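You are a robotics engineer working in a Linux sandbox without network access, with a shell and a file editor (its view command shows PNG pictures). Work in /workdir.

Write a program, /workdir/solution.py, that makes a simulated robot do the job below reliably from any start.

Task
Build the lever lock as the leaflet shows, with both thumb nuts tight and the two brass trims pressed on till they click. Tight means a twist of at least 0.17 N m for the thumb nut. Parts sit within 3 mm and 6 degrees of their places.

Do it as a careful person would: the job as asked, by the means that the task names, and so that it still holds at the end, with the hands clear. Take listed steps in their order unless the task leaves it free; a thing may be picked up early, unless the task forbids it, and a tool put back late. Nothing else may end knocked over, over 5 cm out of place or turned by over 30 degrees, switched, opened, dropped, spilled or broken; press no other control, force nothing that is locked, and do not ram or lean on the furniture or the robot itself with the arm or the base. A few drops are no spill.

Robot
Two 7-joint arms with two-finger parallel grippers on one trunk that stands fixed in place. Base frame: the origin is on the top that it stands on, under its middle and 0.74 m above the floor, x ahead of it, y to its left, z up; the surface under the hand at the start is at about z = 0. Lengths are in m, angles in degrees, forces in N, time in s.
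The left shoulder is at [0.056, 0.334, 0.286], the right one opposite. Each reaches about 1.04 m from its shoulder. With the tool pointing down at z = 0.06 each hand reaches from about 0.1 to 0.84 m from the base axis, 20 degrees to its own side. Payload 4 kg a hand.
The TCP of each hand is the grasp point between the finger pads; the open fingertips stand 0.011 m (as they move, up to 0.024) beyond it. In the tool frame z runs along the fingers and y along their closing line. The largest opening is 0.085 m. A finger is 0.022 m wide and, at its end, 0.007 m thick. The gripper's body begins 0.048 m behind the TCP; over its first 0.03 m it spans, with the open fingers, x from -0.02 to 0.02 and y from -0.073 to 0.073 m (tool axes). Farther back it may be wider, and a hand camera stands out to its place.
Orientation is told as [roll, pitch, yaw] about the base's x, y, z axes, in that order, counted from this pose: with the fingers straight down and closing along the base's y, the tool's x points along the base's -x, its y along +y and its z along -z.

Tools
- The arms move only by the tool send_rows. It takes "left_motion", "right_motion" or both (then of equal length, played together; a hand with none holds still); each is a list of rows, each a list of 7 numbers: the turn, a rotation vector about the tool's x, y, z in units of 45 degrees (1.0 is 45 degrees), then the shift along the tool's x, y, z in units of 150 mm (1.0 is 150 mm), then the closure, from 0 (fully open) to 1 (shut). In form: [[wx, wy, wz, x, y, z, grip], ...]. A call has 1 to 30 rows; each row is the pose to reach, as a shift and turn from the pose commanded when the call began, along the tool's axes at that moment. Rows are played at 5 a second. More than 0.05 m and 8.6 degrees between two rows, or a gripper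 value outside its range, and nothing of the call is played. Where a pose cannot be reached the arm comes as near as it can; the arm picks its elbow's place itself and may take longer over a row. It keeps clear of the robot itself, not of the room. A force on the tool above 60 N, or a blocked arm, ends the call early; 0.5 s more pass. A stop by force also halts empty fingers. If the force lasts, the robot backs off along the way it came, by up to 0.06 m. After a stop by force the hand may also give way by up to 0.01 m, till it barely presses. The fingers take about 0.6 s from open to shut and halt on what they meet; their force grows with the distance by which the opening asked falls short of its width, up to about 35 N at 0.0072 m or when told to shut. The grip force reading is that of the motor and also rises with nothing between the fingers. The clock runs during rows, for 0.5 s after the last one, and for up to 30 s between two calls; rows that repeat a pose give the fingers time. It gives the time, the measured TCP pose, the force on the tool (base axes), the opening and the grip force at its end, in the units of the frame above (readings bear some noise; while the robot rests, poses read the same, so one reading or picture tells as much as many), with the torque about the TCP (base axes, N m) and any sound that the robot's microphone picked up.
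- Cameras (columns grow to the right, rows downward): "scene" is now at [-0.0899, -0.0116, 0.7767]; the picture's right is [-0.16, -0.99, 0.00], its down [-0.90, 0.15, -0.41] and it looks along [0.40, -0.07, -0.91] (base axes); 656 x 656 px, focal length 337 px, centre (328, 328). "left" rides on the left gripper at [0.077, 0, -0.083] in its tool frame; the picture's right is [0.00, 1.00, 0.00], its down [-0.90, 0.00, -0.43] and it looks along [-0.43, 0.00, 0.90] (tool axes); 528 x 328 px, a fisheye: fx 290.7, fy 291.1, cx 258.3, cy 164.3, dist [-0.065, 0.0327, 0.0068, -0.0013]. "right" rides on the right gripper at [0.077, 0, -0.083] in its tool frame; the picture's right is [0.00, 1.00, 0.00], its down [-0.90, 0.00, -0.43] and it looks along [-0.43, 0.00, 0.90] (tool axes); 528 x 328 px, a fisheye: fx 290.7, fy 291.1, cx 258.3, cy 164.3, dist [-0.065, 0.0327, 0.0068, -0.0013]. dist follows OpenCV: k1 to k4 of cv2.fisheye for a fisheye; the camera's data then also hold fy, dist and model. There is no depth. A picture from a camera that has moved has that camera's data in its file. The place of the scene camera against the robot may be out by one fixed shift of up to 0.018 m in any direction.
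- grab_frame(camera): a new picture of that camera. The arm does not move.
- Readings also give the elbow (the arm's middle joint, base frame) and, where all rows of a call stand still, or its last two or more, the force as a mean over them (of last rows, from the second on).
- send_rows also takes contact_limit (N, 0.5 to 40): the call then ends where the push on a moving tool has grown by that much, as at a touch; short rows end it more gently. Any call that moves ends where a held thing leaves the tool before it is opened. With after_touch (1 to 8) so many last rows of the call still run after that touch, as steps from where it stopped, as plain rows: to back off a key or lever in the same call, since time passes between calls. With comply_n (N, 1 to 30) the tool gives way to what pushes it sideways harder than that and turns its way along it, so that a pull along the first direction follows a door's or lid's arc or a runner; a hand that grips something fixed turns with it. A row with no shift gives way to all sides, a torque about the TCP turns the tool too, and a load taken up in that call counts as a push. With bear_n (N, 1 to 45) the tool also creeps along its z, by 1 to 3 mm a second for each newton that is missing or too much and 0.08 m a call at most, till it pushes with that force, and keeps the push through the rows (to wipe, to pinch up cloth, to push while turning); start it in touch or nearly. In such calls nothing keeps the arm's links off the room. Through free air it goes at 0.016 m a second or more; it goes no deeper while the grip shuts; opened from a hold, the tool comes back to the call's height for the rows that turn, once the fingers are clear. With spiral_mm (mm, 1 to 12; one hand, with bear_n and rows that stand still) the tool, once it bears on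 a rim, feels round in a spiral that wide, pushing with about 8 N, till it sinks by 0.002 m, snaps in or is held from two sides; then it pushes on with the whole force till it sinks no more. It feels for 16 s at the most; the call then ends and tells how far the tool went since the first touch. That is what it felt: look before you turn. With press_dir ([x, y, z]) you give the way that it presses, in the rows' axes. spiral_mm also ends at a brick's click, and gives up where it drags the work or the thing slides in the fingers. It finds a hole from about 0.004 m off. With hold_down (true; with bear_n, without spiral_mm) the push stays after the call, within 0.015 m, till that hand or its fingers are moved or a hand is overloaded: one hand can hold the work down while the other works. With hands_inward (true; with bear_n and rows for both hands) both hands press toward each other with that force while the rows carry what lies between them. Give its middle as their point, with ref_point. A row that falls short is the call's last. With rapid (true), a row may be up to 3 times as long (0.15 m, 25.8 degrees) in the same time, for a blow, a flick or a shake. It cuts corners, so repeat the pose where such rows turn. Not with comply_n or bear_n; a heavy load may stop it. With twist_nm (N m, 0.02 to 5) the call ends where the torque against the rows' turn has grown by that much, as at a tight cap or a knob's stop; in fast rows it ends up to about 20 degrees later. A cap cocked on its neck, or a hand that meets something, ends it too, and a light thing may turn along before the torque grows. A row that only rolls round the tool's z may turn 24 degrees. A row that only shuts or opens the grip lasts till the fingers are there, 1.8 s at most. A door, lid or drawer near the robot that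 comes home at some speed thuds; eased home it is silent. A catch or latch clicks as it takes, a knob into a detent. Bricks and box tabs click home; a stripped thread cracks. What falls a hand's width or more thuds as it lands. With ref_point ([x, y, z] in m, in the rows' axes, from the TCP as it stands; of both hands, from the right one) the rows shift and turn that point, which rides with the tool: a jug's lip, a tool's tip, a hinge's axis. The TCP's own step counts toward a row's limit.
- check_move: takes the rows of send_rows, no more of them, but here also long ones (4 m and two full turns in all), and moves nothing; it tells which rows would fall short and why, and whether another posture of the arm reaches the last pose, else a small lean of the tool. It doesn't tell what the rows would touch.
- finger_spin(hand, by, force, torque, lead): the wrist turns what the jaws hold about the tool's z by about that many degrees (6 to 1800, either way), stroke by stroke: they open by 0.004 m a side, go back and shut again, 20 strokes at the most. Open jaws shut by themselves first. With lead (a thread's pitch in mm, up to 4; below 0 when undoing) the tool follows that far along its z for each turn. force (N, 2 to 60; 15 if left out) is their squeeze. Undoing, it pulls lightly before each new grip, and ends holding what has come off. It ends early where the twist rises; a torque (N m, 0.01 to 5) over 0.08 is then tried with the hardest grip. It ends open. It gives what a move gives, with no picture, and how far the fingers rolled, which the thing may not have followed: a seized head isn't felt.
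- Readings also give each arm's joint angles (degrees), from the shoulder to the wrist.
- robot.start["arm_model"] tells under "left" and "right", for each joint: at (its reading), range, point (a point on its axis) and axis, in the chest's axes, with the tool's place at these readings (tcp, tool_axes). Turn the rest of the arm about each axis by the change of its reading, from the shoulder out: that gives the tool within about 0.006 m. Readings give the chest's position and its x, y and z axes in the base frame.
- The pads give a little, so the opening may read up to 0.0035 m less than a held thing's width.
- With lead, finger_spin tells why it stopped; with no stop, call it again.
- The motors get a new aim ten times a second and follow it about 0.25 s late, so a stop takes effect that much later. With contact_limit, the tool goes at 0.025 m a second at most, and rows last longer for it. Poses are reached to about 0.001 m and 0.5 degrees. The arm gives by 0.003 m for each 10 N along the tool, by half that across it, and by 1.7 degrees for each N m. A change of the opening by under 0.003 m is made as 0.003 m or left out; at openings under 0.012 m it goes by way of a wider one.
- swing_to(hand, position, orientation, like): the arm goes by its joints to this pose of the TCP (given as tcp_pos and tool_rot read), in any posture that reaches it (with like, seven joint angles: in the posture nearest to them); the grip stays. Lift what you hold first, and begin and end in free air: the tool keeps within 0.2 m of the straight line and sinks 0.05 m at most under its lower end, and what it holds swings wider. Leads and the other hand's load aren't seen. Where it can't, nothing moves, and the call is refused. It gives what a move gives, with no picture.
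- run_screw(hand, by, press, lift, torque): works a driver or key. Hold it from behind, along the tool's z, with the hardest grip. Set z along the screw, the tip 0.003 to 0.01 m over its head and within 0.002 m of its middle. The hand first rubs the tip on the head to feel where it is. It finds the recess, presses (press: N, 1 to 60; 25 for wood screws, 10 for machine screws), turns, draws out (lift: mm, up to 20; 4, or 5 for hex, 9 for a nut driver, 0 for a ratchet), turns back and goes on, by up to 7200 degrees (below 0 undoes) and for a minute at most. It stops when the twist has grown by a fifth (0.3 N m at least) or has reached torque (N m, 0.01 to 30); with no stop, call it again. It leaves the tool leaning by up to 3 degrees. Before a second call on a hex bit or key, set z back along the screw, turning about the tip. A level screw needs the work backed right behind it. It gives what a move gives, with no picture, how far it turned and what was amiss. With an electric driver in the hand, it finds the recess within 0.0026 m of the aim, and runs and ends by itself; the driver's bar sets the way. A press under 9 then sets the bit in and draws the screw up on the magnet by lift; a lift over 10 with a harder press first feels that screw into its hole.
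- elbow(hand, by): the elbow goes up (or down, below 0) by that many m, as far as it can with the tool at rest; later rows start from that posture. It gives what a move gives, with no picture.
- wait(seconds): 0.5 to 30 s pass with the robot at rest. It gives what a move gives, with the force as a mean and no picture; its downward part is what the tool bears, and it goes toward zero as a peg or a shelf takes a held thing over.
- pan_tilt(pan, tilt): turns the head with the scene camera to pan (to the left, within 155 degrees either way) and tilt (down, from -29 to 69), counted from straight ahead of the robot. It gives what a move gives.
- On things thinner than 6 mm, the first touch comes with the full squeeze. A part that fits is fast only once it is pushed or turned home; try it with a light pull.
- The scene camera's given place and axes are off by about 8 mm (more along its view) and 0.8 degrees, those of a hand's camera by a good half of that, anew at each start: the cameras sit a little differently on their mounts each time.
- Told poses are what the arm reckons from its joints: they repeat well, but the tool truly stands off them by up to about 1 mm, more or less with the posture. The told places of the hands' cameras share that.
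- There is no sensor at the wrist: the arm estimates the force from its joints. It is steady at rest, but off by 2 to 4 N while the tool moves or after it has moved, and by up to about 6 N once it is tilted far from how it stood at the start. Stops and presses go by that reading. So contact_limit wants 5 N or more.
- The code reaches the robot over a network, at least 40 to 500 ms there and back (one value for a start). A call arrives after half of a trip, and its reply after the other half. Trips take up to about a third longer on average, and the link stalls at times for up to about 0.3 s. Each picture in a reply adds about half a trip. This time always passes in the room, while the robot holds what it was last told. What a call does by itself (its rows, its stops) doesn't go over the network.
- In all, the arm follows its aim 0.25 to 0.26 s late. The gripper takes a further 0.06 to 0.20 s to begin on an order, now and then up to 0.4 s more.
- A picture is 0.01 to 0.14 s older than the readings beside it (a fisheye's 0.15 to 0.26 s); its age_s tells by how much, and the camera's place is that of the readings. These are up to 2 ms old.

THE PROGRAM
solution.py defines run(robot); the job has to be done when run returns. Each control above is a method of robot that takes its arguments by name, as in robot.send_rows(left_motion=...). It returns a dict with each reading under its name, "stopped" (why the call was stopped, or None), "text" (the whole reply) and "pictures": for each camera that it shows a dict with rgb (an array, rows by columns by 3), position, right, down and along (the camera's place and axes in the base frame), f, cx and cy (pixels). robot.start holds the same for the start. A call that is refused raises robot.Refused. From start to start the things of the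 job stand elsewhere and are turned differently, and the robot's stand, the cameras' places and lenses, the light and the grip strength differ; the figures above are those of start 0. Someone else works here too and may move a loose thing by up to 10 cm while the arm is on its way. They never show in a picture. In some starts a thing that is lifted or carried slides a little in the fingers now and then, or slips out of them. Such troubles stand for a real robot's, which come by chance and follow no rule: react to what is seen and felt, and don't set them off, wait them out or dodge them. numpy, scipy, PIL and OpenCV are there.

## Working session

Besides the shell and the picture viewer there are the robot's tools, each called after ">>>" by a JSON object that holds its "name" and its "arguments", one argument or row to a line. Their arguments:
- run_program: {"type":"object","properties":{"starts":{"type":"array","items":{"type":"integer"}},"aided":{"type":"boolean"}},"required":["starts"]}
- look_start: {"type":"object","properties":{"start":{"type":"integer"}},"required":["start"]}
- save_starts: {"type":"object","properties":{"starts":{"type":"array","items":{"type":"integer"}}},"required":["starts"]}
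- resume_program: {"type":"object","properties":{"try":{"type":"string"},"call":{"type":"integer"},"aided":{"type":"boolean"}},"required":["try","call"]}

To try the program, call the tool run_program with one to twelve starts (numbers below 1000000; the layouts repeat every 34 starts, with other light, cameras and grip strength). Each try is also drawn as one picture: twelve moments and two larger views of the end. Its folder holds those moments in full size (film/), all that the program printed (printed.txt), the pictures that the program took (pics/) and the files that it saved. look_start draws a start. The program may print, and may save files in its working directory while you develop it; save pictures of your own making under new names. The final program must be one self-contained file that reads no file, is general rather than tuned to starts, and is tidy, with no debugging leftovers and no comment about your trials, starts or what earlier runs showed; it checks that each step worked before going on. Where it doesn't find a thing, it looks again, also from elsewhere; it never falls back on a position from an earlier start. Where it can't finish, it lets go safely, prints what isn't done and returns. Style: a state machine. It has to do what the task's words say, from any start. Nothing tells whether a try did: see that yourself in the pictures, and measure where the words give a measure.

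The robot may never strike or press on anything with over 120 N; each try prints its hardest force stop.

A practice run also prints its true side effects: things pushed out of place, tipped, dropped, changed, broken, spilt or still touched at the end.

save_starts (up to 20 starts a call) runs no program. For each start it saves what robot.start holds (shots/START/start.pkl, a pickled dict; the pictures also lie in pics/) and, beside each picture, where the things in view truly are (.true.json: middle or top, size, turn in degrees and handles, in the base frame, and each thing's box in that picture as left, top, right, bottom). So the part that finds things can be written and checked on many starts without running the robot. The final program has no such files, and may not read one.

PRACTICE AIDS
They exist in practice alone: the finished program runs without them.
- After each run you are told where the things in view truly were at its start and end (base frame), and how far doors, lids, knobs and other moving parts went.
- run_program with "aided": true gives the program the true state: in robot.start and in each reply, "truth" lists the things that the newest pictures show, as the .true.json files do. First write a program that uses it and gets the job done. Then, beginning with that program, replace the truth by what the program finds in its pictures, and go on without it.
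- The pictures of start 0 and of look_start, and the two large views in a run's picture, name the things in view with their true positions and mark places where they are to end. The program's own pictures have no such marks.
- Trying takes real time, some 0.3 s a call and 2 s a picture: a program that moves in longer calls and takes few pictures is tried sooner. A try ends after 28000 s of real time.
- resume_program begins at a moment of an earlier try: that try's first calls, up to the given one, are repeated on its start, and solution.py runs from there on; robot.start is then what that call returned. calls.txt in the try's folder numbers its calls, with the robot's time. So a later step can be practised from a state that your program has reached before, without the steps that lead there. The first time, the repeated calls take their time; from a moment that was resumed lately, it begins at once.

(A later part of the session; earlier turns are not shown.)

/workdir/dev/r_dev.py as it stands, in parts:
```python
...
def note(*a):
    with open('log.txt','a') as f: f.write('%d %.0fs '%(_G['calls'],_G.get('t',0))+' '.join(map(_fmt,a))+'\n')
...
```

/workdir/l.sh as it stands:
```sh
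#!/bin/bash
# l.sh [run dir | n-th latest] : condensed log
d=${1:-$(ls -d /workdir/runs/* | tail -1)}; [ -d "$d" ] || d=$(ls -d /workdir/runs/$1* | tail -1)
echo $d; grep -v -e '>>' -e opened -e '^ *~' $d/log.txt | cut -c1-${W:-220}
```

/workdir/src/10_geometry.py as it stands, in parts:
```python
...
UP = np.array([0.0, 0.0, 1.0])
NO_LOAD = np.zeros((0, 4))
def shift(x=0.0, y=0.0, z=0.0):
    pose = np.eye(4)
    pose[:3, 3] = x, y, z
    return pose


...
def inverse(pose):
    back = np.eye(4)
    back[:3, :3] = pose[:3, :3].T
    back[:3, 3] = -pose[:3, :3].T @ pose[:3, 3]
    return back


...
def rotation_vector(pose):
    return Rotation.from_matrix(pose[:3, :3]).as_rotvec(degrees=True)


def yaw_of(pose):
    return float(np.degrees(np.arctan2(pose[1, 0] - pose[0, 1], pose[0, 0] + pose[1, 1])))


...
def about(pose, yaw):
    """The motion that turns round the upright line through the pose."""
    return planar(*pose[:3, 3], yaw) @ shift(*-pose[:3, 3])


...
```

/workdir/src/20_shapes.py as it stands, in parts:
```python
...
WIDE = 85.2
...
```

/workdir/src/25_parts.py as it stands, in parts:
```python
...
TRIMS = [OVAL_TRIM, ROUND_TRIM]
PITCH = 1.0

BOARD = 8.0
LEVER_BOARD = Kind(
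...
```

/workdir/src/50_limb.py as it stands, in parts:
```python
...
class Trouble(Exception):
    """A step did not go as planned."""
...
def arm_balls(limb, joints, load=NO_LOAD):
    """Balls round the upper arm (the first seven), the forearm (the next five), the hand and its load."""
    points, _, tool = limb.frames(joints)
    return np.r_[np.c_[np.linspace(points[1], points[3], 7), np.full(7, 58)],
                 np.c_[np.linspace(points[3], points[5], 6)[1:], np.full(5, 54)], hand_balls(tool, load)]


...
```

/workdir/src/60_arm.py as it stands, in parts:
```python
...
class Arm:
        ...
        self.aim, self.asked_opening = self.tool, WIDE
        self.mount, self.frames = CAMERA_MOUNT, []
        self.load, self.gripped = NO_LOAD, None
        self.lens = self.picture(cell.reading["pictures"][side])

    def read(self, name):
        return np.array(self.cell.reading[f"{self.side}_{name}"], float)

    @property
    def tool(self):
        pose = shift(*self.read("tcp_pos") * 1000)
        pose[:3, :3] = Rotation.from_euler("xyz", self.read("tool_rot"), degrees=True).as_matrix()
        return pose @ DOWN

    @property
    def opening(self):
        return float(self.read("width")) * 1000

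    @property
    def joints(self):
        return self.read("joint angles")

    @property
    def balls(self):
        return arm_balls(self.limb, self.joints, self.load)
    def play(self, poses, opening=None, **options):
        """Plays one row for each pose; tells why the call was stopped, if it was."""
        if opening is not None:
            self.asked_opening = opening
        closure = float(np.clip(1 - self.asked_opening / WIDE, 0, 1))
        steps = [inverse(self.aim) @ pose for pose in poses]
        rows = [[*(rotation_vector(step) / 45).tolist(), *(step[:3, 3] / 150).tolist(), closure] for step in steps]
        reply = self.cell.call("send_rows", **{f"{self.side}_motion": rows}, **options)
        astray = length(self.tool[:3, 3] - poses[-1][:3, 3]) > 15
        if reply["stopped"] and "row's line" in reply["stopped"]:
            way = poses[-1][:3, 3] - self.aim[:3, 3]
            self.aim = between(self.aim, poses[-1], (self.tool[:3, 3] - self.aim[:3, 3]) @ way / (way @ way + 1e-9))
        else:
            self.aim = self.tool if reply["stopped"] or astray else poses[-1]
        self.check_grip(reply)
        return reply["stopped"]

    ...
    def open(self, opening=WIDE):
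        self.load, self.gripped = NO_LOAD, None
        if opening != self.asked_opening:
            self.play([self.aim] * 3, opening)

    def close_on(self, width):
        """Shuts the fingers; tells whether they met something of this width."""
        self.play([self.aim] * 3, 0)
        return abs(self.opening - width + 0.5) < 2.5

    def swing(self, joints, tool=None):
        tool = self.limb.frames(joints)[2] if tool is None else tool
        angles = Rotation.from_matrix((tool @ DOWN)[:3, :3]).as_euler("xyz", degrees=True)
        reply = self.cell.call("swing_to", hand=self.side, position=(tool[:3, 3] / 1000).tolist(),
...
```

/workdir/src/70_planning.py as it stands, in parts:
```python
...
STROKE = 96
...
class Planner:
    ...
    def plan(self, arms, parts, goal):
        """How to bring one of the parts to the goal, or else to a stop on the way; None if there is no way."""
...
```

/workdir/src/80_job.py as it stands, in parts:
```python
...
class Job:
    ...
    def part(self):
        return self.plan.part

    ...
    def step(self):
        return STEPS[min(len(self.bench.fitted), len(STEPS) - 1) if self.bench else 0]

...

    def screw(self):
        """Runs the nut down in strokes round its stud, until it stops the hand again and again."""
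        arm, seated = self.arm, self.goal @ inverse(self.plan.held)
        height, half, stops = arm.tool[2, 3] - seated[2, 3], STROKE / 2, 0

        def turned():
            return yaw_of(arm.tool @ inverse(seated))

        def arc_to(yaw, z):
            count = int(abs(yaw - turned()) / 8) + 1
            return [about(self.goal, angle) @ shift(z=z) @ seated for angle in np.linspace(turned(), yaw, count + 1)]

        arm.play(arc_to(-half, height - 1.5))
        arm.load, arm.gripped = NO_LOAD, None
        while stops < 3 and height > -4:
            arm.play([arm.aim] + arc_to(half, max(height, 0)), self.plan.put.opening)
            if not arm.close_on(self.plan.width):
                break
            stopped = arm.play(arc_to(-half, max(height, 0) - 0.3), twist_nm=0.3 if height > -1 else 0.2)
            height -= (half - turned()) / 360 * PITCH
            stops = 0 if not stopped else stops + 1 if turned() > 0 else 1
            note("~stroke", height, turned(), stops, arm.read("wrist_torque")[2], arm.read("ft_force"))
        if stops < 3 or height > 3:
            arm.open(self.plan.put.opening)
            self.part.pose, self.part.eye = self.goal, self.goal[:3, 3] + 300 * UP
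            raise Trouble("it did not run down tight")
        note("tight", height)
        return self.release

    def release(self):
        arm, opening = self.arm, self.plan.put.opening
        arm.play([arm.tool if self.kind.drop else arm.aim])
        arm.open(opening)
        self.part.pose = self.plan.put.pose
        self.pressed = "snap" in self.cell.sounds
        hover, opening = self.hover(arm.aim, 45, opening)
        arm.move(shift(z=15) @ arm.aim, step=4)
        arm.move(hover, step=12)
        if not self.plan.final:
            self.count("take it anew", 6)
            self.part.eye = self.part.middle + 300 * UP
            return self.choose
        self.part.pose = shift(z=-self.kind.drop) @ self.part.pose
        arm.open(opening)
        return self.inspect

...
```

```bash
cd /workdir && W=150 ./l.sh runs/021_start6 | grep -v -e ' held \[' | head -175
```

```text
runs/021_start6
2 20s case [293.23 -110.14 -0.04] -90.10 0.79
2 20s cpu 30.46
4 41s scan 621 204 ['key board', 'spring', 'follower', 'dead bolt', 'clear plate', 'key', 'knob']
6 57s scan 417 136 ['follower', 'dead bolt', 'knob']
8 75s scan 281 118 ['knob']
10 88s scan 163 45 ['knob']
12 93s scan 118 39 ['knob']
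14 99s scan 79 33 ['knob']
17 104s scan 46 17 ['knob']
19 110s scan 29 15 []
19 110s cpu 40.98
19 110s plan spring right 7.48 True 0.00 0.00 0.14 6.14
22 124s close look 0.78 [-1.31 0.74 -0.00] [-0.00 0.00 2.65]
25 131s down [-0.19 0.29 -0.60] 22.80 22.90
26 132s closed 0.00 12.80
27 134s TROUBLE grasp the fingers did not close on it
29 137s plan spring right 7.49 True 0.00 0.00 0.14 6.14
32 146s close look 0.00 [-8.11 -3.91 -0.00] [0.00 -0.00 -4.05]
32 146s plan spring left 7.34 True 0.00 0.00 0.07 6.07
37 166s close look 0.77 [0.66 -0.47 0.00] [0.00 0.00 -3.14]
40 172s down [-0.03 0.29 -0.20] 22.80 22.90
41 174s closed 13.30 12.80 [-1.40 0.90 1.00]
47 182s align 0.68 [0.25 -0.51 0.35] held 0.60 [0.02 -0.08 -0.12] [0.01 1.00 -0.29]
49 190s insert [-0.60 -0.07 -0.69] [0.70 0.60 3.80]
55 197s inspect 0.68 0.31 0.73 [0.01 -0.06 -0.07] [0.00 -0.03 0.30]
55 197s plan latch bolt right 3.06 True 0.00 0.00 0.04 1.72
62 215s close look 0.80 [-0.49 0.88 0.00] [0.00 -0.00 0.22]
65 223s down [0.50 -0.01 -0.48] 18.00 17.70
66 225s closed 8.10 8.00 [-0.30 -0.60 2.40]
72 235s align 0.69 [-0.03 0.18 0.86] held 0.64 [-0.36 -0.04 0.62] [0.00 -0.87 -0.04]
74 243s insert [-0.21 -0.10 -0.92] [0.00 0.60 2.10]
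80 250s inspect 0.72 0.79 0.88 [-0.21 -0.01 -0.09] [-0.01 -0.04 -0.11]
80 250s plan snib left 0.94 True 0.00 0.00 0.17 0.17
86 261s close look 0.82 [0.32 -0.04 -0.00] [-0.00 0.00 -0.73]
89 269s down [0.20 0.18 -0.12] 38.00 37.70
90 270s closed 28.10 28.00 [0.90 0.30 0.40]
96 284s align 0.58 [-0.18 -0.76 -0.51] held 0.74 [-0.48 -0.11 -0.01] [-0.42 0.43 0.29]
98 292s insert [0.43 -0.03 0.14] [0.80 1.40 3.90]
104 300s inspect 0.57 0.63 0.64 [-0.13 -0.23 -0.01] [0.13 -0.11 -0.50]
104 300s plan follower right 0.63 True 0.00 0.00 0.22 0.41
110 315s close look 0.75 [-0.37 0.24 -0.00] [-0.00 0.00 -0.99]
113 322s down [-0.00 0.09 0.24] 31.80 31.60
114 324s closed 22.30 21.80 [-0.50 1.30 2.30]
120 342s align 0.73 [-0.29 0.09 0.28] held 0.64 [0.91 -0.16 -0.69] [-0.04 -0.47 2.74]
123 349s insert [-0.16 0.36 0.12] [-0.10 1.60 1.90]
129 356s inspect 0.74 0.54 0.70 [-0.07 0.17 0.08] [0.01 0.16 -0.33]
129 356s plan dead bolt right 3.10 True 0.00 0.00 0.21 0.09
133 366s close look 0.77 [1.14 0.33 0.00] [-0.00 -0.00 0.02]
136 373s down [-0.08 -0.25 -0.10] 38 38.00
137 374s closed 28.10 28 [-0.10 0.20 1.60]
143 383s align 0.62 [0.11 -0.36 0.39] held 0.51 [-0.40 0.49 0.31] [0.15 -0.41 0.43]
145 391s insert [-0.23 0.48 -1.26] [-0.30 0.40 0.30]
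151 397s inspect 0.69 0.68 0.57 [-0.40 -0.45 -0.61] [-0.10 0.03 -0.21]
151 397s plan red lever left 1.60 True 0.00 0.00 0.12 0.07
157 413s close look 0.79 [-0.11 -1.53 -0.00] [-0.00 0.00 -0.40]
160 420s down [-0.31 -0.18 -0.27] 36 35.70
161 422s closed 26.10 26 [1.40 0.60 2.10]
167 430s align 0.53 [0.26 -0.61 0.17] held 0.83 [0.35 0.02 0.05] [0.02 -0.08 -0.32]
169 437s insert [0.08 0.23 -1.94] [-0.40 0.50 1.20]
175 444s inspect 0.58 0.66 0.75 [0.08 0.04 -0.51] [0.03 -0.29 -0.52]
175 444s plan blue lever left 1.57 True 0.00 0.00 0.10 0.07
179 450s close look 0.84 [-0.72 -1.33 0.00] [0.00 0.00 0.28]
182 457s down [-0.17 -0.12 -0.07] 36 36.00
183 458s closed 26.10 26 [-0.10 0.10 1.30]
189 467s align 0.52 [0.16 -0.66 0.57] held 0.68 [-0.17 -0.09 -0.07] [0.02 -0.55 0.10]
191 473s insert [-0.21 -0.29 -2.20] [0.10 -0.40 0.90]
197 481s inspect 0.59 0.76 0.77 [0.09 -0.31 -0.26] [-0.02 -0.04 -0.30]
197 481s plan yellow lever left 1.62 True 0.00 0.00 0.14 0.07
201 487s close look 0.85 [0.36 0.16 -0.00] [-0.00 -0.00 0.04]
204 493s down [0.03 0.07 -0.07] 36 36.50
205 495s closed 26.10 26 [0.90 0.80 2.40]
211 503s align 0.51 [0.31 -0.67 0.13] held 0.76 [0.06 -0.07 -0.03] [0.11 -0.28 0.38]
213 509s insert [-0.01 -0.14 -1.84] [0.30 -0.20 -0.30]
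219 515s inspect 0.57 0.72 0.84 [-0.06 -0.17 -0.46] [-0.03 -0.27 -0.22]
219 515s plan green lever left 1.61 True 0.00 0.00 0.13 0.07
223 522s close look 0.85 [-0.15 0.05 -0.00] [-0.00 0.00 -0.26]
226 528s down [-0.14 -0.65 -0.07] 36 36.50
227 530s closed 26.10 26 [0.80 -0.90 1.60]
228 531s !! send_rows stopped in row 4 (left hand): the held thing left the tool; the commanded pose is now the measured one []
228 531s TROUBLE grasp it slipped out of the left hand
233 538s scan 50 47 []
233 538s plan green lever left 1.91 True 0.00 0.00 0.43 0.07
236 543s close look 0.87 [0.33 -0.21 -0.00] [0.00 -0.00 0.03]
239 549s down [0.01 -0.05 0.03] 30.50 30.40
240 550s closed 26.10 26 [0.10 -0.50 1.10]
246 558s align 0.50 [0.23 -0.66 -0.01] held 0.73 [0.27 0.07 -0.65] [-0.02 -0.12 -0.11]
248 563s insert [0.20 -0.35 -1.67] [1.40 -0.90 0.10]
254 570s inspect 0.57 0.80 0.87 [-0.06 -0.15 0.18] [0.06 0.02 0.03]
254 570s plan purple lever left 1.59 True 0.00 0.00 0.11 0.07
258 576s close look 0.79 [0.39 -0.56 0.00] [-0.00 0.00 -0.66]
261 583s down [0.32 -0.04 -0.78] 32 31.90
262 584s closed 26.10 26 [0.80 -0.30 -0.10]
268 592s align 0.51 [0.12 -0.98 0.21] held 0.66 [0.06 0.04 0.82] [0.02 0.36 -0.06]
270 596s insert [-0.44 -0.18 -1.74] [0.50 -0.10 -0.20]
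276 603s inspect 0.55 0.64 0.77 [-0.06 -0.34 0.28] [0.00 0.38 -0.21]
276 603s plan sleeve left 1.21 True 0.00 0.00 0.00 0.01
281 612s close look 0.68 [-0.42 0.06 0.00] [0.00 0.00 3.70]
284 618s down [-0.12 -0.25 0.04] 24.30 24.10
285 620s closed 14.50 14.30 [0.10 -0.70 1.40]
291 627s align 0.53 [0.02 -0.19 -0.15] held 0.60 [0.51 0.04 -0.02] [-0.09 0.23 0.13]
293 636s insert [0.24 -0.13 -0.83] [-0.50 -0.30 2.40]
299 643s inspect 0.53 0.67 0.52 [0.66 0.28 0.21] [-0.35 -0.29 -0.61]
299 643s plan sleeve left 0.08 True 0.00 0.00 0.01 0.07
303 650s close look 0.79 [0.38 0.44 -0.00] [0.00 -0.00 12.68]
306 657s down [-0.04 -0.07 -0.58] 24.30 24.10
307 659s closed 14.50 14.30 [-1.30 -2.00 0.70]
314 668s align 0.58 [0.48 -0.77 0.11] held 0.33 [0.19 0.08 0.07] [-0.03 -0.14 -0.00]
316 676s insert [0.35 -0.05 -1.86] [-0.80 -0.30 1.30]
322 683s inspect 0.56 0.61 0.42 [0.87 -0.13 0.23] [-0.12 0.07 -0.28]
322 683s plan key barrel right 1.76 True 0.00 0.00 0.04 1.73
328 698s close look 0.79 [0.85 0.31 0.00] [-0.00 0.00 -5.46]
331 704s down [-0.09 -0.35 -0.11] 27.80 28.10
332 706s closed 17.10 17.80 [-0.40 1.00 0.80]
338 714s align 0.58 [-0.23 -0.11 0.50] held 0.74 [-0.09 -0.02 -0.12] [-0.01 0.74 -0.91]
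340 721s insert [-0.23 0.53 -0.85] [-0.40 -0.50 3.50]
346 728s inspect 0.58 0.72 0.69 [-0.41 0.65 0.22] [-0.08 0.23 0.33]
346 728s plan clear plate left 3.70 True 15.00 15.00 1.71 1.38
353 745s close look 0.96 [0.31 -0.21 -0.00] [-0.00 -0.00 0.04]
356 751s down [-0.43 0.27 0.92] 23.80 24.10
357 753s closed 13.90 13.80 [1.30 0.10 2.10]
363 762s align 0.30 [0.09 -0.60 0.72] held 0.79 [-0.07 -0.04 0.27] [-0.13 -0.08 -0.06]
365 768s insert [0.43 0.05 -0.69] [-0.20 1.00 0.60]
371 776s inspect 0.40 0.72 0.93 [0.22 -0.37 -0.57] [-0.39 0.09 0.21]
371 776s plan thumb nut left 0.02 True 0.00 0.00 0.01 0.01
375 783s close look 0.86 [0.61 -1.17 0.00] [0.00 0.00 -7.70]
378 789s down [-0.18 0.21 0.11] 33.40 33.90
379 790s closed 22.90 23.40 [-0.60 -0.10 2.20]
385 800s align 0.34 [0.49 -0.18 0.56] held 0.94 [0.48 0.01 -0.76] [-0.01 -0.37 -0.10]
388 806s insert [0.39 -0.29 6.68] [-1.40 0.20 0.40]
392 818s ~stroke 6.42 -48.37 0 -0.04 [-2.70 2.30 2.00]
395 827s ~stroke 6.15 -48.27 0 0.03 [-2.90 0.10 0.30]
398 836s ~stroke 5.88 -48.17 0 0.05 [-2.60 -1.20 0.40]
401 845s ~stroke 5.61 -48.37 0 -0.04 [-2.10 0.20 -0.10]
404 854s ~stroke 5.35 -48.17 0 -0.01 [-1.40 -0.70 0.70]
407 862s ~stroke 5.08 -48.17 0 0.16 [-2.40 1.50 0.40]
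410 871s ~stroke 4.81 -48.17 0 -0.05 [-2.10 -0.80 1.60]
413 880s ~stroke 4.54 -48.37 0 0.04 [-1.20 -1.00 2.30]
416 889s ~stroke 4.28 -48.37 0 0.11 [-2.80 -1.30 -0.80]
419 900s ~stroke 4.01 -48.17 0 0.10 [-2.20 -0.70 0.80]
422 908s ~stroke 3.74 -48.37 0 0.11 [-3.70 -3.70 -0.80]
425 918s ~stroke 3.48 -48.17 0 0.02 [-2.60 -0.90 1.90]
428 927s ~stroke 3.21 -48.47 0 0.11 [-4.30 -2.90 -0.20]
431 936s ~stroke 2.94 -48.27 0 0.08 [-3.50 -1.40 -1.00]
434 946s ~stroke 2.67 -48.37 0 -0.01 [-3.60 -2.10 1.50]
437 955s ~stroke 2.40 -48.27 0 -0.01 [-3.90 -2.80 0.00]
440 965s ~stroke 2.14 -48.27 0 -0.01 [-3.60 -2.80 -0.50]
443 974s ~stroke 1.87 -48.37 0 0.05 [-3.40 -3.10 0.40]
446 983s ~stroke 1.60 -48.07 0 0.03 [-2.60 -4.90 0.30]
449 992s ~stroke 1.33 -48.37 0 0.02 [-4.70 -2.60 -0.30]
452 1001s ~stroke 1.07 -48.37 0 0.04 [-3.30 -3.20 -0.90]
455 1011s !! send_rows stopped in row 13 (left hand): the torque grew by the amount asked; the commanded pose is now the measured one []
455 1011s ~stroke 0.82 -41.47 1 0.04 [0.70 0.70 0.40]
458 1020s ~stroke 0.55 -47.17 0 0.44 [-2.20 0.00 1.80]
461 1026s !! send_rows stopped in row 4 (left hand): the torque grew by the amount asked; the commanded pose is now the measured one []
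461 1026s ~stroke 0.54 43.33 1 -0.05 [2.80 1.00 -0.10]
464 1031s !! send_rows stopped in row 4 (left hand): the torque grew by the amount asked; the commanded pose is now the measured one []
464 1031s ~stroke 0.52 41.93 2 -0.16 [0.00 -0.60 0.00]
467 1038s ~stroke 0.26 -46.87 0 0.53 [-0.70 1.40 -0.20]
470 1046s ~stroke -0.00 -46.97 0 0.42 [-0.80 -0.80 -0.70]
473 1053s !! send_rows stopped in row 3 (left hand): the torque grew by the amount asked; the commanded pose is now the measured one []
473 1053s ~stroke -0.01 43.83 1 -0.18 [-1.40 0.70 0.30]
476 1060s ~stroke -0.28 -46.97 0 0.40 [-2.20 -0.50 0.90]
479 1069s ~stroke -0.54 -47.17 0 0.37 [-2.80 0.50 -0.30]
482 1078s ~stroke -0.81 -47.27 0 0.44 [-2.80 -1.40 -0.90]
485 1086s ~stroke -1.07 -46.97 0 0.40 [-2.40 -1.60 0.80]
488 1095s ~stroke -1.34 -47.17 0 0.28 [-3.60 0.80 -1.00]
491 1104s ~stroke -1.60 -47.37 0 0.37 [-2.30 -0.50 2.00]
494 1114s ~stroke -1.87 -47.37 0 0.28 [-1.20 -0.20 0.30]
497 1123s ~stroke -2.13 -47.57 0 0.20 [-3.40 -0.50 1.80]
500 1132s ~stroke -2.40 -47.57 0 0.13 [-3.60 1.70 2.00]
503 1141s ~stroke -2.66 -47.47 0 0.15 [-3.00 -0.10 1.40]
506 1150s ~stroke -2.93 -47.57 0 0.19 [-3.00 2.20 2.10]
509 1158s ~stroke -3.19 -47.27 0 0.23 [-2.10 1.00 0.40]
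512 1167s ~stroke -3.46 -47.47 0 0.19 [-2.70 1.10 0.60]
```

```bash
cd /workdir && grep -n -B14 -A8 'left the tool' runs/021_start6/log.txt | cut -c1-170 | tail -26; grep -h 'left the tool' runs/*/text.txt | sort | uniq -c; for d in runs/021_start28 runs/021_start6; do grep -h gripper_force $d/text.txt | awk '{print int($2)}' | sort -n | uniq -c | tail -8 | tr '\n' ';'; echo; done; grep -h ' align ' runs/021_*/log.txt | awk '{print $9,$10,$11,$12,$13,$14,$15}' | tr -d '[]' | awk '{if ($2*$2+$4*$4>1.5 || $6*$6>2) print}'
```

```text
178-233 538s >> approach 8
179-236 543s close look 0.87 [0.33 -0.21 -0.00] [0.00 -0.00 0.03]
--
439-664 1464s >> align 14
440-665 1464s held [0.89 0.81 0.79 0.78]
441-665 1464s align 0.42 [-0.02 0.25 0.91] held 0.89 [0.05 -0.01 -0.10] [-0.00 -0.11 -0.07]
442-665 1464s >> insert 14
443-668 1469s insert [-0.49 -0.06 14.07] [-0.40 1.00 1.60]
444-669 1470s >> align 14
445-670 1470s held [0.90 0.80 0.80 0.80]
446-670 1470s align 0.42 [-0.34 0.31 0.99] held 0.90 [0.21 -0.01 -0.23] [-0.01 -0.08 -0.05]
447-670 1470s >> insert 14
448-673 1475s insert [-0.25 -0.16 14.02] [-0.50 -0.10 -0.80]
449-674 1476s TROUBLE insert it does not go into its place
450-674 1476s >> recover 14
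451-674 1476s >> set_down 14
452-674 1476s >> carry 14
453:676 1480s !! swing_to stopped (right hand): the held thing left the tool; the commanded pose is now the measured one ['heard: thud']
454-676 1480s TROUBLE carry it slipped out of the right hand
455-676 1480s >> recover 14
456-677 1481s >> seek 14
457-680 1485s scan 59 56 ['thumb nut']
458-682 1488s scan 3 3 ['thumb nut']
459-682 1488s >> choose 14
460-682 1488s plan thumb nut right 0.02 True 0.00 0.00 0.00 0.01
461-682 1488s >> approach 14
      1 stopped (right hand): the held thing left the tool; the commanded pose is now the measured one
      2 stopped in row 4 (left hand): the held thing left the tool; the commanded pose is now the measured one
      1 stopped in row 6 (left hand): the held thing left the tool; the commanded pose is now the measured one
   1024 0;    340 44;    138 45;
   1194 0;      4 37;      2 40;      2 41;      1 49;    340 50;    149 51;
```

```bash
cd /workdir && grep -n -A22 '^#353 ' runs/021_start28/text.txt | cut -c1-200; ls runs/021_start28 | head -20; head -5 runs/021_start28/calls.txt
```

```text
6834:#353 send_rows {}
6835-time_s: 698.9
6836-left_tcp_pos: [0.4629, 0.2118, 0.3403]
6837-left_tool_rot: [-0.2, 0.2, -158.0]
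6838-left_ft_force: [0.1, -3.9, 0.0]
6839-left_mean force: [0.14, -3.93, 0.05]
6840-left_wrist_torque: [0.62, -0.09, 0.07]
6841-left_width: 0.0851
6842-left_gripper_force: 0.1
6843-left_joint angles: [17.0, 14.9, 0.9, 82.9, 0.0, 82.2, -38.1]
6844-left_elbow: [0.165, 0.3039, 0.6921]
6845-right_tcp_pos: [0.3541, -0.0474, 0.0839]
6846-right_tool_rot: [0.2, 0.3, -86.9]
6847-right_ft_force: [-1.2, 0.4, 1.2]
6848-right_mean force: [-1.1, 0.54, 1.03]
6849-right_wrist_torque: [-0.09, -0.09, -0.03]
6850-right_width: 0.0229
6851-right_gripper_force: 45.0
6852-right_joint angles: [33.3, 32.4, -14.5, 111.7, 12.7, 37.1, 37.4]
6853-right_elbow: [0.2499, -0.212, 0.6421]
6854-right joints allow a turn about the tool's z of: [290.0, -190.0]
6855-chest position: [-0.0, 0.0001, 0.2858]
6856-chest axes: [[1.0, 0.0, 0.0], [0.0, 1.0, 0.0], [0.0, 0.0, 1.0]]
aims.txt
calls.txt
film
film.png
log.txt
o007_align.jpg
o008_align.jpg
o009_inspect.jpg
o011_align.jpg
o012_inspect.jpg
o014_align.jpg
o015_inspect.jpg
o017_align.jpg
o018_inspect.jpg
o020_align.jpg
o021_inspect.jpg
o023_align.jpg
o024_inspect.jpg
o026_align.jpg
o027_inspect.jpg
1 18.0 s swing_to
2 18.4 s grab_frame
3 41.0 s swing_to
4 41.4 s grab_frame
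5 57.4 s swing_to
```

```bash
cd /workdir && python - <<'EOF'
import re
p='src/80_job.py'; s=open(p).read()
a=s.index('    def screw(self):'); b=s.index('    def release(self):')
s=s[:a]+'''    def screw(self):
        """Runs the nut down in strokes round its stud, until the fingers slip on it under a firm twist."""
        arm, seated = self.arm, self.goal @ inverse(self.plan.held)
        height, half = arm.tool[2, 3] - seated[2, 3], STROKE / 2

        def sweep(start, end, z):
            return [about(self.goal, yaw) @ shift(z=z) @ seated for yaw in np.linspace(start, end, 13)]

        arm.play(sweep(0, -half, height - 1.5))
        arm.load, arm.gripped = NO_LOAD, None
        idle, firm = [0.0], 0
        while firm < 2 and height > -3:
            back, onward = sweep(-half, half, max(height, 0)), sweep(half, -half, max(height, 0) - 0.3)
            arm.play([arm.aim, *back, back[-1], *onward], [self.plan.put.opening] * 14 + [0] * 14)
            if not arm.holds(self.plan.width):
                break
            height -= STROKE / 360 * PITCH
            firm = firm + 1 if arm.twist - np.median(idle) > TIGHT and height < 3 else 0
            idle += [arm.twist] * bool(height > 3)
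            note("~stroke", height, arm.twist, yaw_of(arm.tool @ inverse(arm.aim)), arm.read("wrist_torque")[2], arm.read("ft_force"), arm.opening)
        if firm < 2:
            arm.open(self.plan.put.opening)
            self.part.pose, self.part.eye = self.goal, self.goal[:3, 3] + 300 * UP
            raise Trouble("it did not run down tight")
        note("tight", height)
        return self.release

'''+s[b:]
open(p,'w').write(s)
p='src/60_arm.py'; s=open(p).read()
s=s.replace('''        """Plays one row for each pose; tells why the call was stopped, if it was."""
        if opening is not None:
            self.asked_opening = opening
        closure = float(np.clip(1 - self.asked_opening / WIDE, 0, 1))
        steps = [inverse(self.aim) @ pose for pose in poses]
        rows = [[*(rotation_vector(step) / 45).tolist(), *(step[:3, 3] / 150).tolist(), closure] for step in steps]
''','''        """Plays one row for each pose, with one opening or one for each; tells why the call was stopped, if it was."""
        openings = np.broadcast_to(self.asked_opening if opening is None else opening, len(poses))
        self.asked_opening = float(openings[-1])
        steps = [inverse(self.aim) @ pose for pose in poses]
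        rows = np.c_[[rotation_vector(step) / 45 for step in steps], [step[:3, 3] / 150 for step in steps],
                     np.clip(1 - openings / WIDE, 0, 1)].tolist()
''')
s=s.replace('''        self.play([self.aim] * 3, 0)
        return abs(self.opening - width + 0.5) < 2.5
''','''        self.play([self.aim] * 3, 0)
        return self.holds(width)

    def holds(self, width):
        return abs(self.opening - width + 0.5) < 2.5
''')
s=s.replace('''    @property
    def balls(self):
        return arm_balls(self.limb, self.joints, self.load)
''','''    @property
    def twist(self):
        """The torque round the upright on the hand, in N m: the mean of its reading and of what the arm's give tells."""
        return (self.read("wrist_torque")[2] + yaw_of(self.tool @ inverse(self.aim)) / 1.7) / 2

    @property
    def balls(self):
        return arm_balls(self.limb, self.joints, self.load)
''')
open(p,'w').write(s)
p='src/25_parts.py'; s=open(p).read()
s=s.replace("PITCH = 1.0\n","PITCH = 1.0\nTIGHT = 0.2\n")
open(p,'w').write(s)
EOF
./build.sh dev/r_dev.py
(nohup sh -c 'sleep 200; top -b -n 3 -d 20 | head -60' > /tmp/top.txt 2>&1 &)
```

```text
2283 /workdir/solution.py
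```

>>> {"name": "run_program", "arguments": {
  "starts": [4,2]
}}

```text
start 4: the program ran to its end; ended at 1295 s after 533 calls; force stops 1, the hardest at 60 N; side effects: none; picture: runs/022_start4/film.png
truly, at the start (base frame, m): latch bolt middle [0.293, -0.191, 0.009], turned 6.0 degrees; latch spring middle [0.304, 0.064, 0.007], turned -159.0 degrees; latch follower middle [0.542, 0.033, 0.011], turned -46.0 degrees; snib slide middle [0.251, 0.049, 0.01], turned -152.0 degrees; dead bolt middle [0.055, 0.189, 0.012], turned 97.0 degrees; red lever plate middle [0.4, 0.183, 0.018], turned 0.0 degrees; blue lever plate middle [0.494, 0.127, 0.018], turned 0.0 degrees; yellow lever plate middle [0.306, 0.184, 0.018], turned 0.0 degrees; green lever plate middle [0.306, 0.128, 0.018], turned 0.0 degrees; purple lever plate middle [0.4, 0.127, 0.018], turned 0.0 degrees; key barrel middle [0.216, -0.048, 0.011], turned -64.0 degrees; spacer sleeve middle [0.694, 0.001, 0.013], turned 20.0 degrees; spacer sleeve middle [0.564, -0.04, 0.013], turned -8.0 degrees; clear lock plate middle [0.613, -0.169, 0.009], turned -135.0 degrees; spindle knob middle [0.693, 0.28, 0.034], turned -45.0 degrees; lever key middle [0.63, 0.165, 0.044], turned -1.0 degrees
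truly, at the end (base frame, m): latch bolt middle [0.378, 0.024, 0.031], turned 0.0 degrees; latch spring middle [0.461, 0.028, 0.029], turned -180.0 degrees; latch follower middle [0.435, -0.005, 0.033], turned 0.0 degrees; snib slide middle [0.485, -0.039, 0.032], turned 0.0 degrees; dead bolt middle [0.364, -0.015, 0.034], turned 0.0 degrees; blue lever plate middle [0.382, -0.015, 0.032], turned -1.0 degrees; yellow lever plate middle [0.383, -0.015, 0.036], turned 0.0 degrees; green lever plate middle [0.382, -0.015, 0.04], turned 0.0 degrees; purple lever plate middle [0.383, -0.015, 0.044], turned 0.0 degrees; key barrel middle [0.388, -0.041, 0.033], turned 0.0 degrees; spacer sleeve middle [0.47, 0.005, 0.035], turned 45.0 degrees; spacer sleeve middle [0.353, -0.047, 0.035], turned 5.0 degrees; clear lock plate middle [0.41, -0.007, 0.056], turned -1.0 degrees; spindle knob middle [0.693, 0.28, 0.034], turned -45.0 degrees; lever key middle [0.388, -0.04, 0.058], turned 0.0 degrees; thumb nut middle [0.354, -0.047, 0.058], turned 7.0 degrees
key: there is no place to set it down
Not done: key, knob

start 2: the program ran to its end; ended at 1419 s after 575 calls; force stops 0; side effects: none; picture: runs/022_start2/film.png
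truly, at the start (base frame, m): latch bolt middle [0.336, 0.681, 0.009], turned -82.0 degrees; latch spring middle [0.311, -0.039, 0.007], turned -52.0 degrees; latch follower middle [0.147, 0.608, 0.011], turned 153.0 degrees; snib slide middle [0.306, 0.585, 0.01], turned -100.0 degrees; dead bolt middle [0.244, 0.516, 0.012], turned -32.0 degrees; red lever plate middle [0.417, 0.334, 0.018], turned -89.0 degrees; blue lever plate middle [0.362, 0.239, 0.018], turned -89.0 degrees; yellow lever plate middle [0.415, 0.428, 0.018], turned -89.0 degrees; green lever plate middle [0.359, 0.427, 0.018], turned -89.0 degrees; purple lever plate middle [0.361, 0.333, 0.018], turned -89.0 degrees; key barrel middle [0.411, 0.689, 0.011], turned -50.0 degrees; spacer sleeve middle [0.2, 0.176, 0.013], turned -156.0 degrees; spacer sleeve middle [0.26, 0.237, 0.013], turned 113.0 degrees; clear lock plate middle [0.084, 0.167, 0.009], turned 1.0 degrees; spindle knob middle [0.503, 0.092, 0.034], turned -1.0 degrees; lever key middle [0.408, 0.144, 0.044], turned -84.0 degrees
truly, at the end (base frame, m): latch bolt middle [0.274, 0.372, 0.031], turned -90.0 degrees; latch follower middle [0.245, 0.315, 0.033], turned -91.0 degrees; snib slide middle [0.211, 0.265, 0.032], turned -91.0 degrees; dead bolt middle [0.235, 0.385, 0.034], turned -90.0 degrees; red lever plate middle [0.235, 0.367, 0.028], turned -90.0 degrees; blue lever plate middle [0.235, 0.368, 0.032], turned -91.0 degrees; yellow lever plate middle [0.235, 0.368, 0.036], turned -90.0 degrees; green lever plate middle [0.235, 0.368, 0.04], turned -91.0 degrees; purple lever plate middle [0.235, 0.368, 0.044], turned -90.0 degrees; key barrel middle [0.21, 0.362, 0.033], turned -90.0 degrees; spacer sleeve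 middle [0.203, 0.396, 0.035], turned -151.0 degrees; spacer sleeve middle [0.255, 0.28, 0.035], turned 91.0 degrees; clear lock plate middle [0.243, 0.339, 0.056], turned -90.0 degrees; spindle knob middle [0.503, 0.092, 0.034], turned -1.0 degrees; lever key middle [0.408, 0.144, 0.044], turned -84.0 degrees; thumb nut middle [0.203, 0.396, 0.058], turned -55.0 degrees
thumb nut: it slipped out of the left hand
thumb nut: it did not run down tight
thumb nut: too many tries to find it
Not done: thumb nut, oval trim, round trim, key, knob
```

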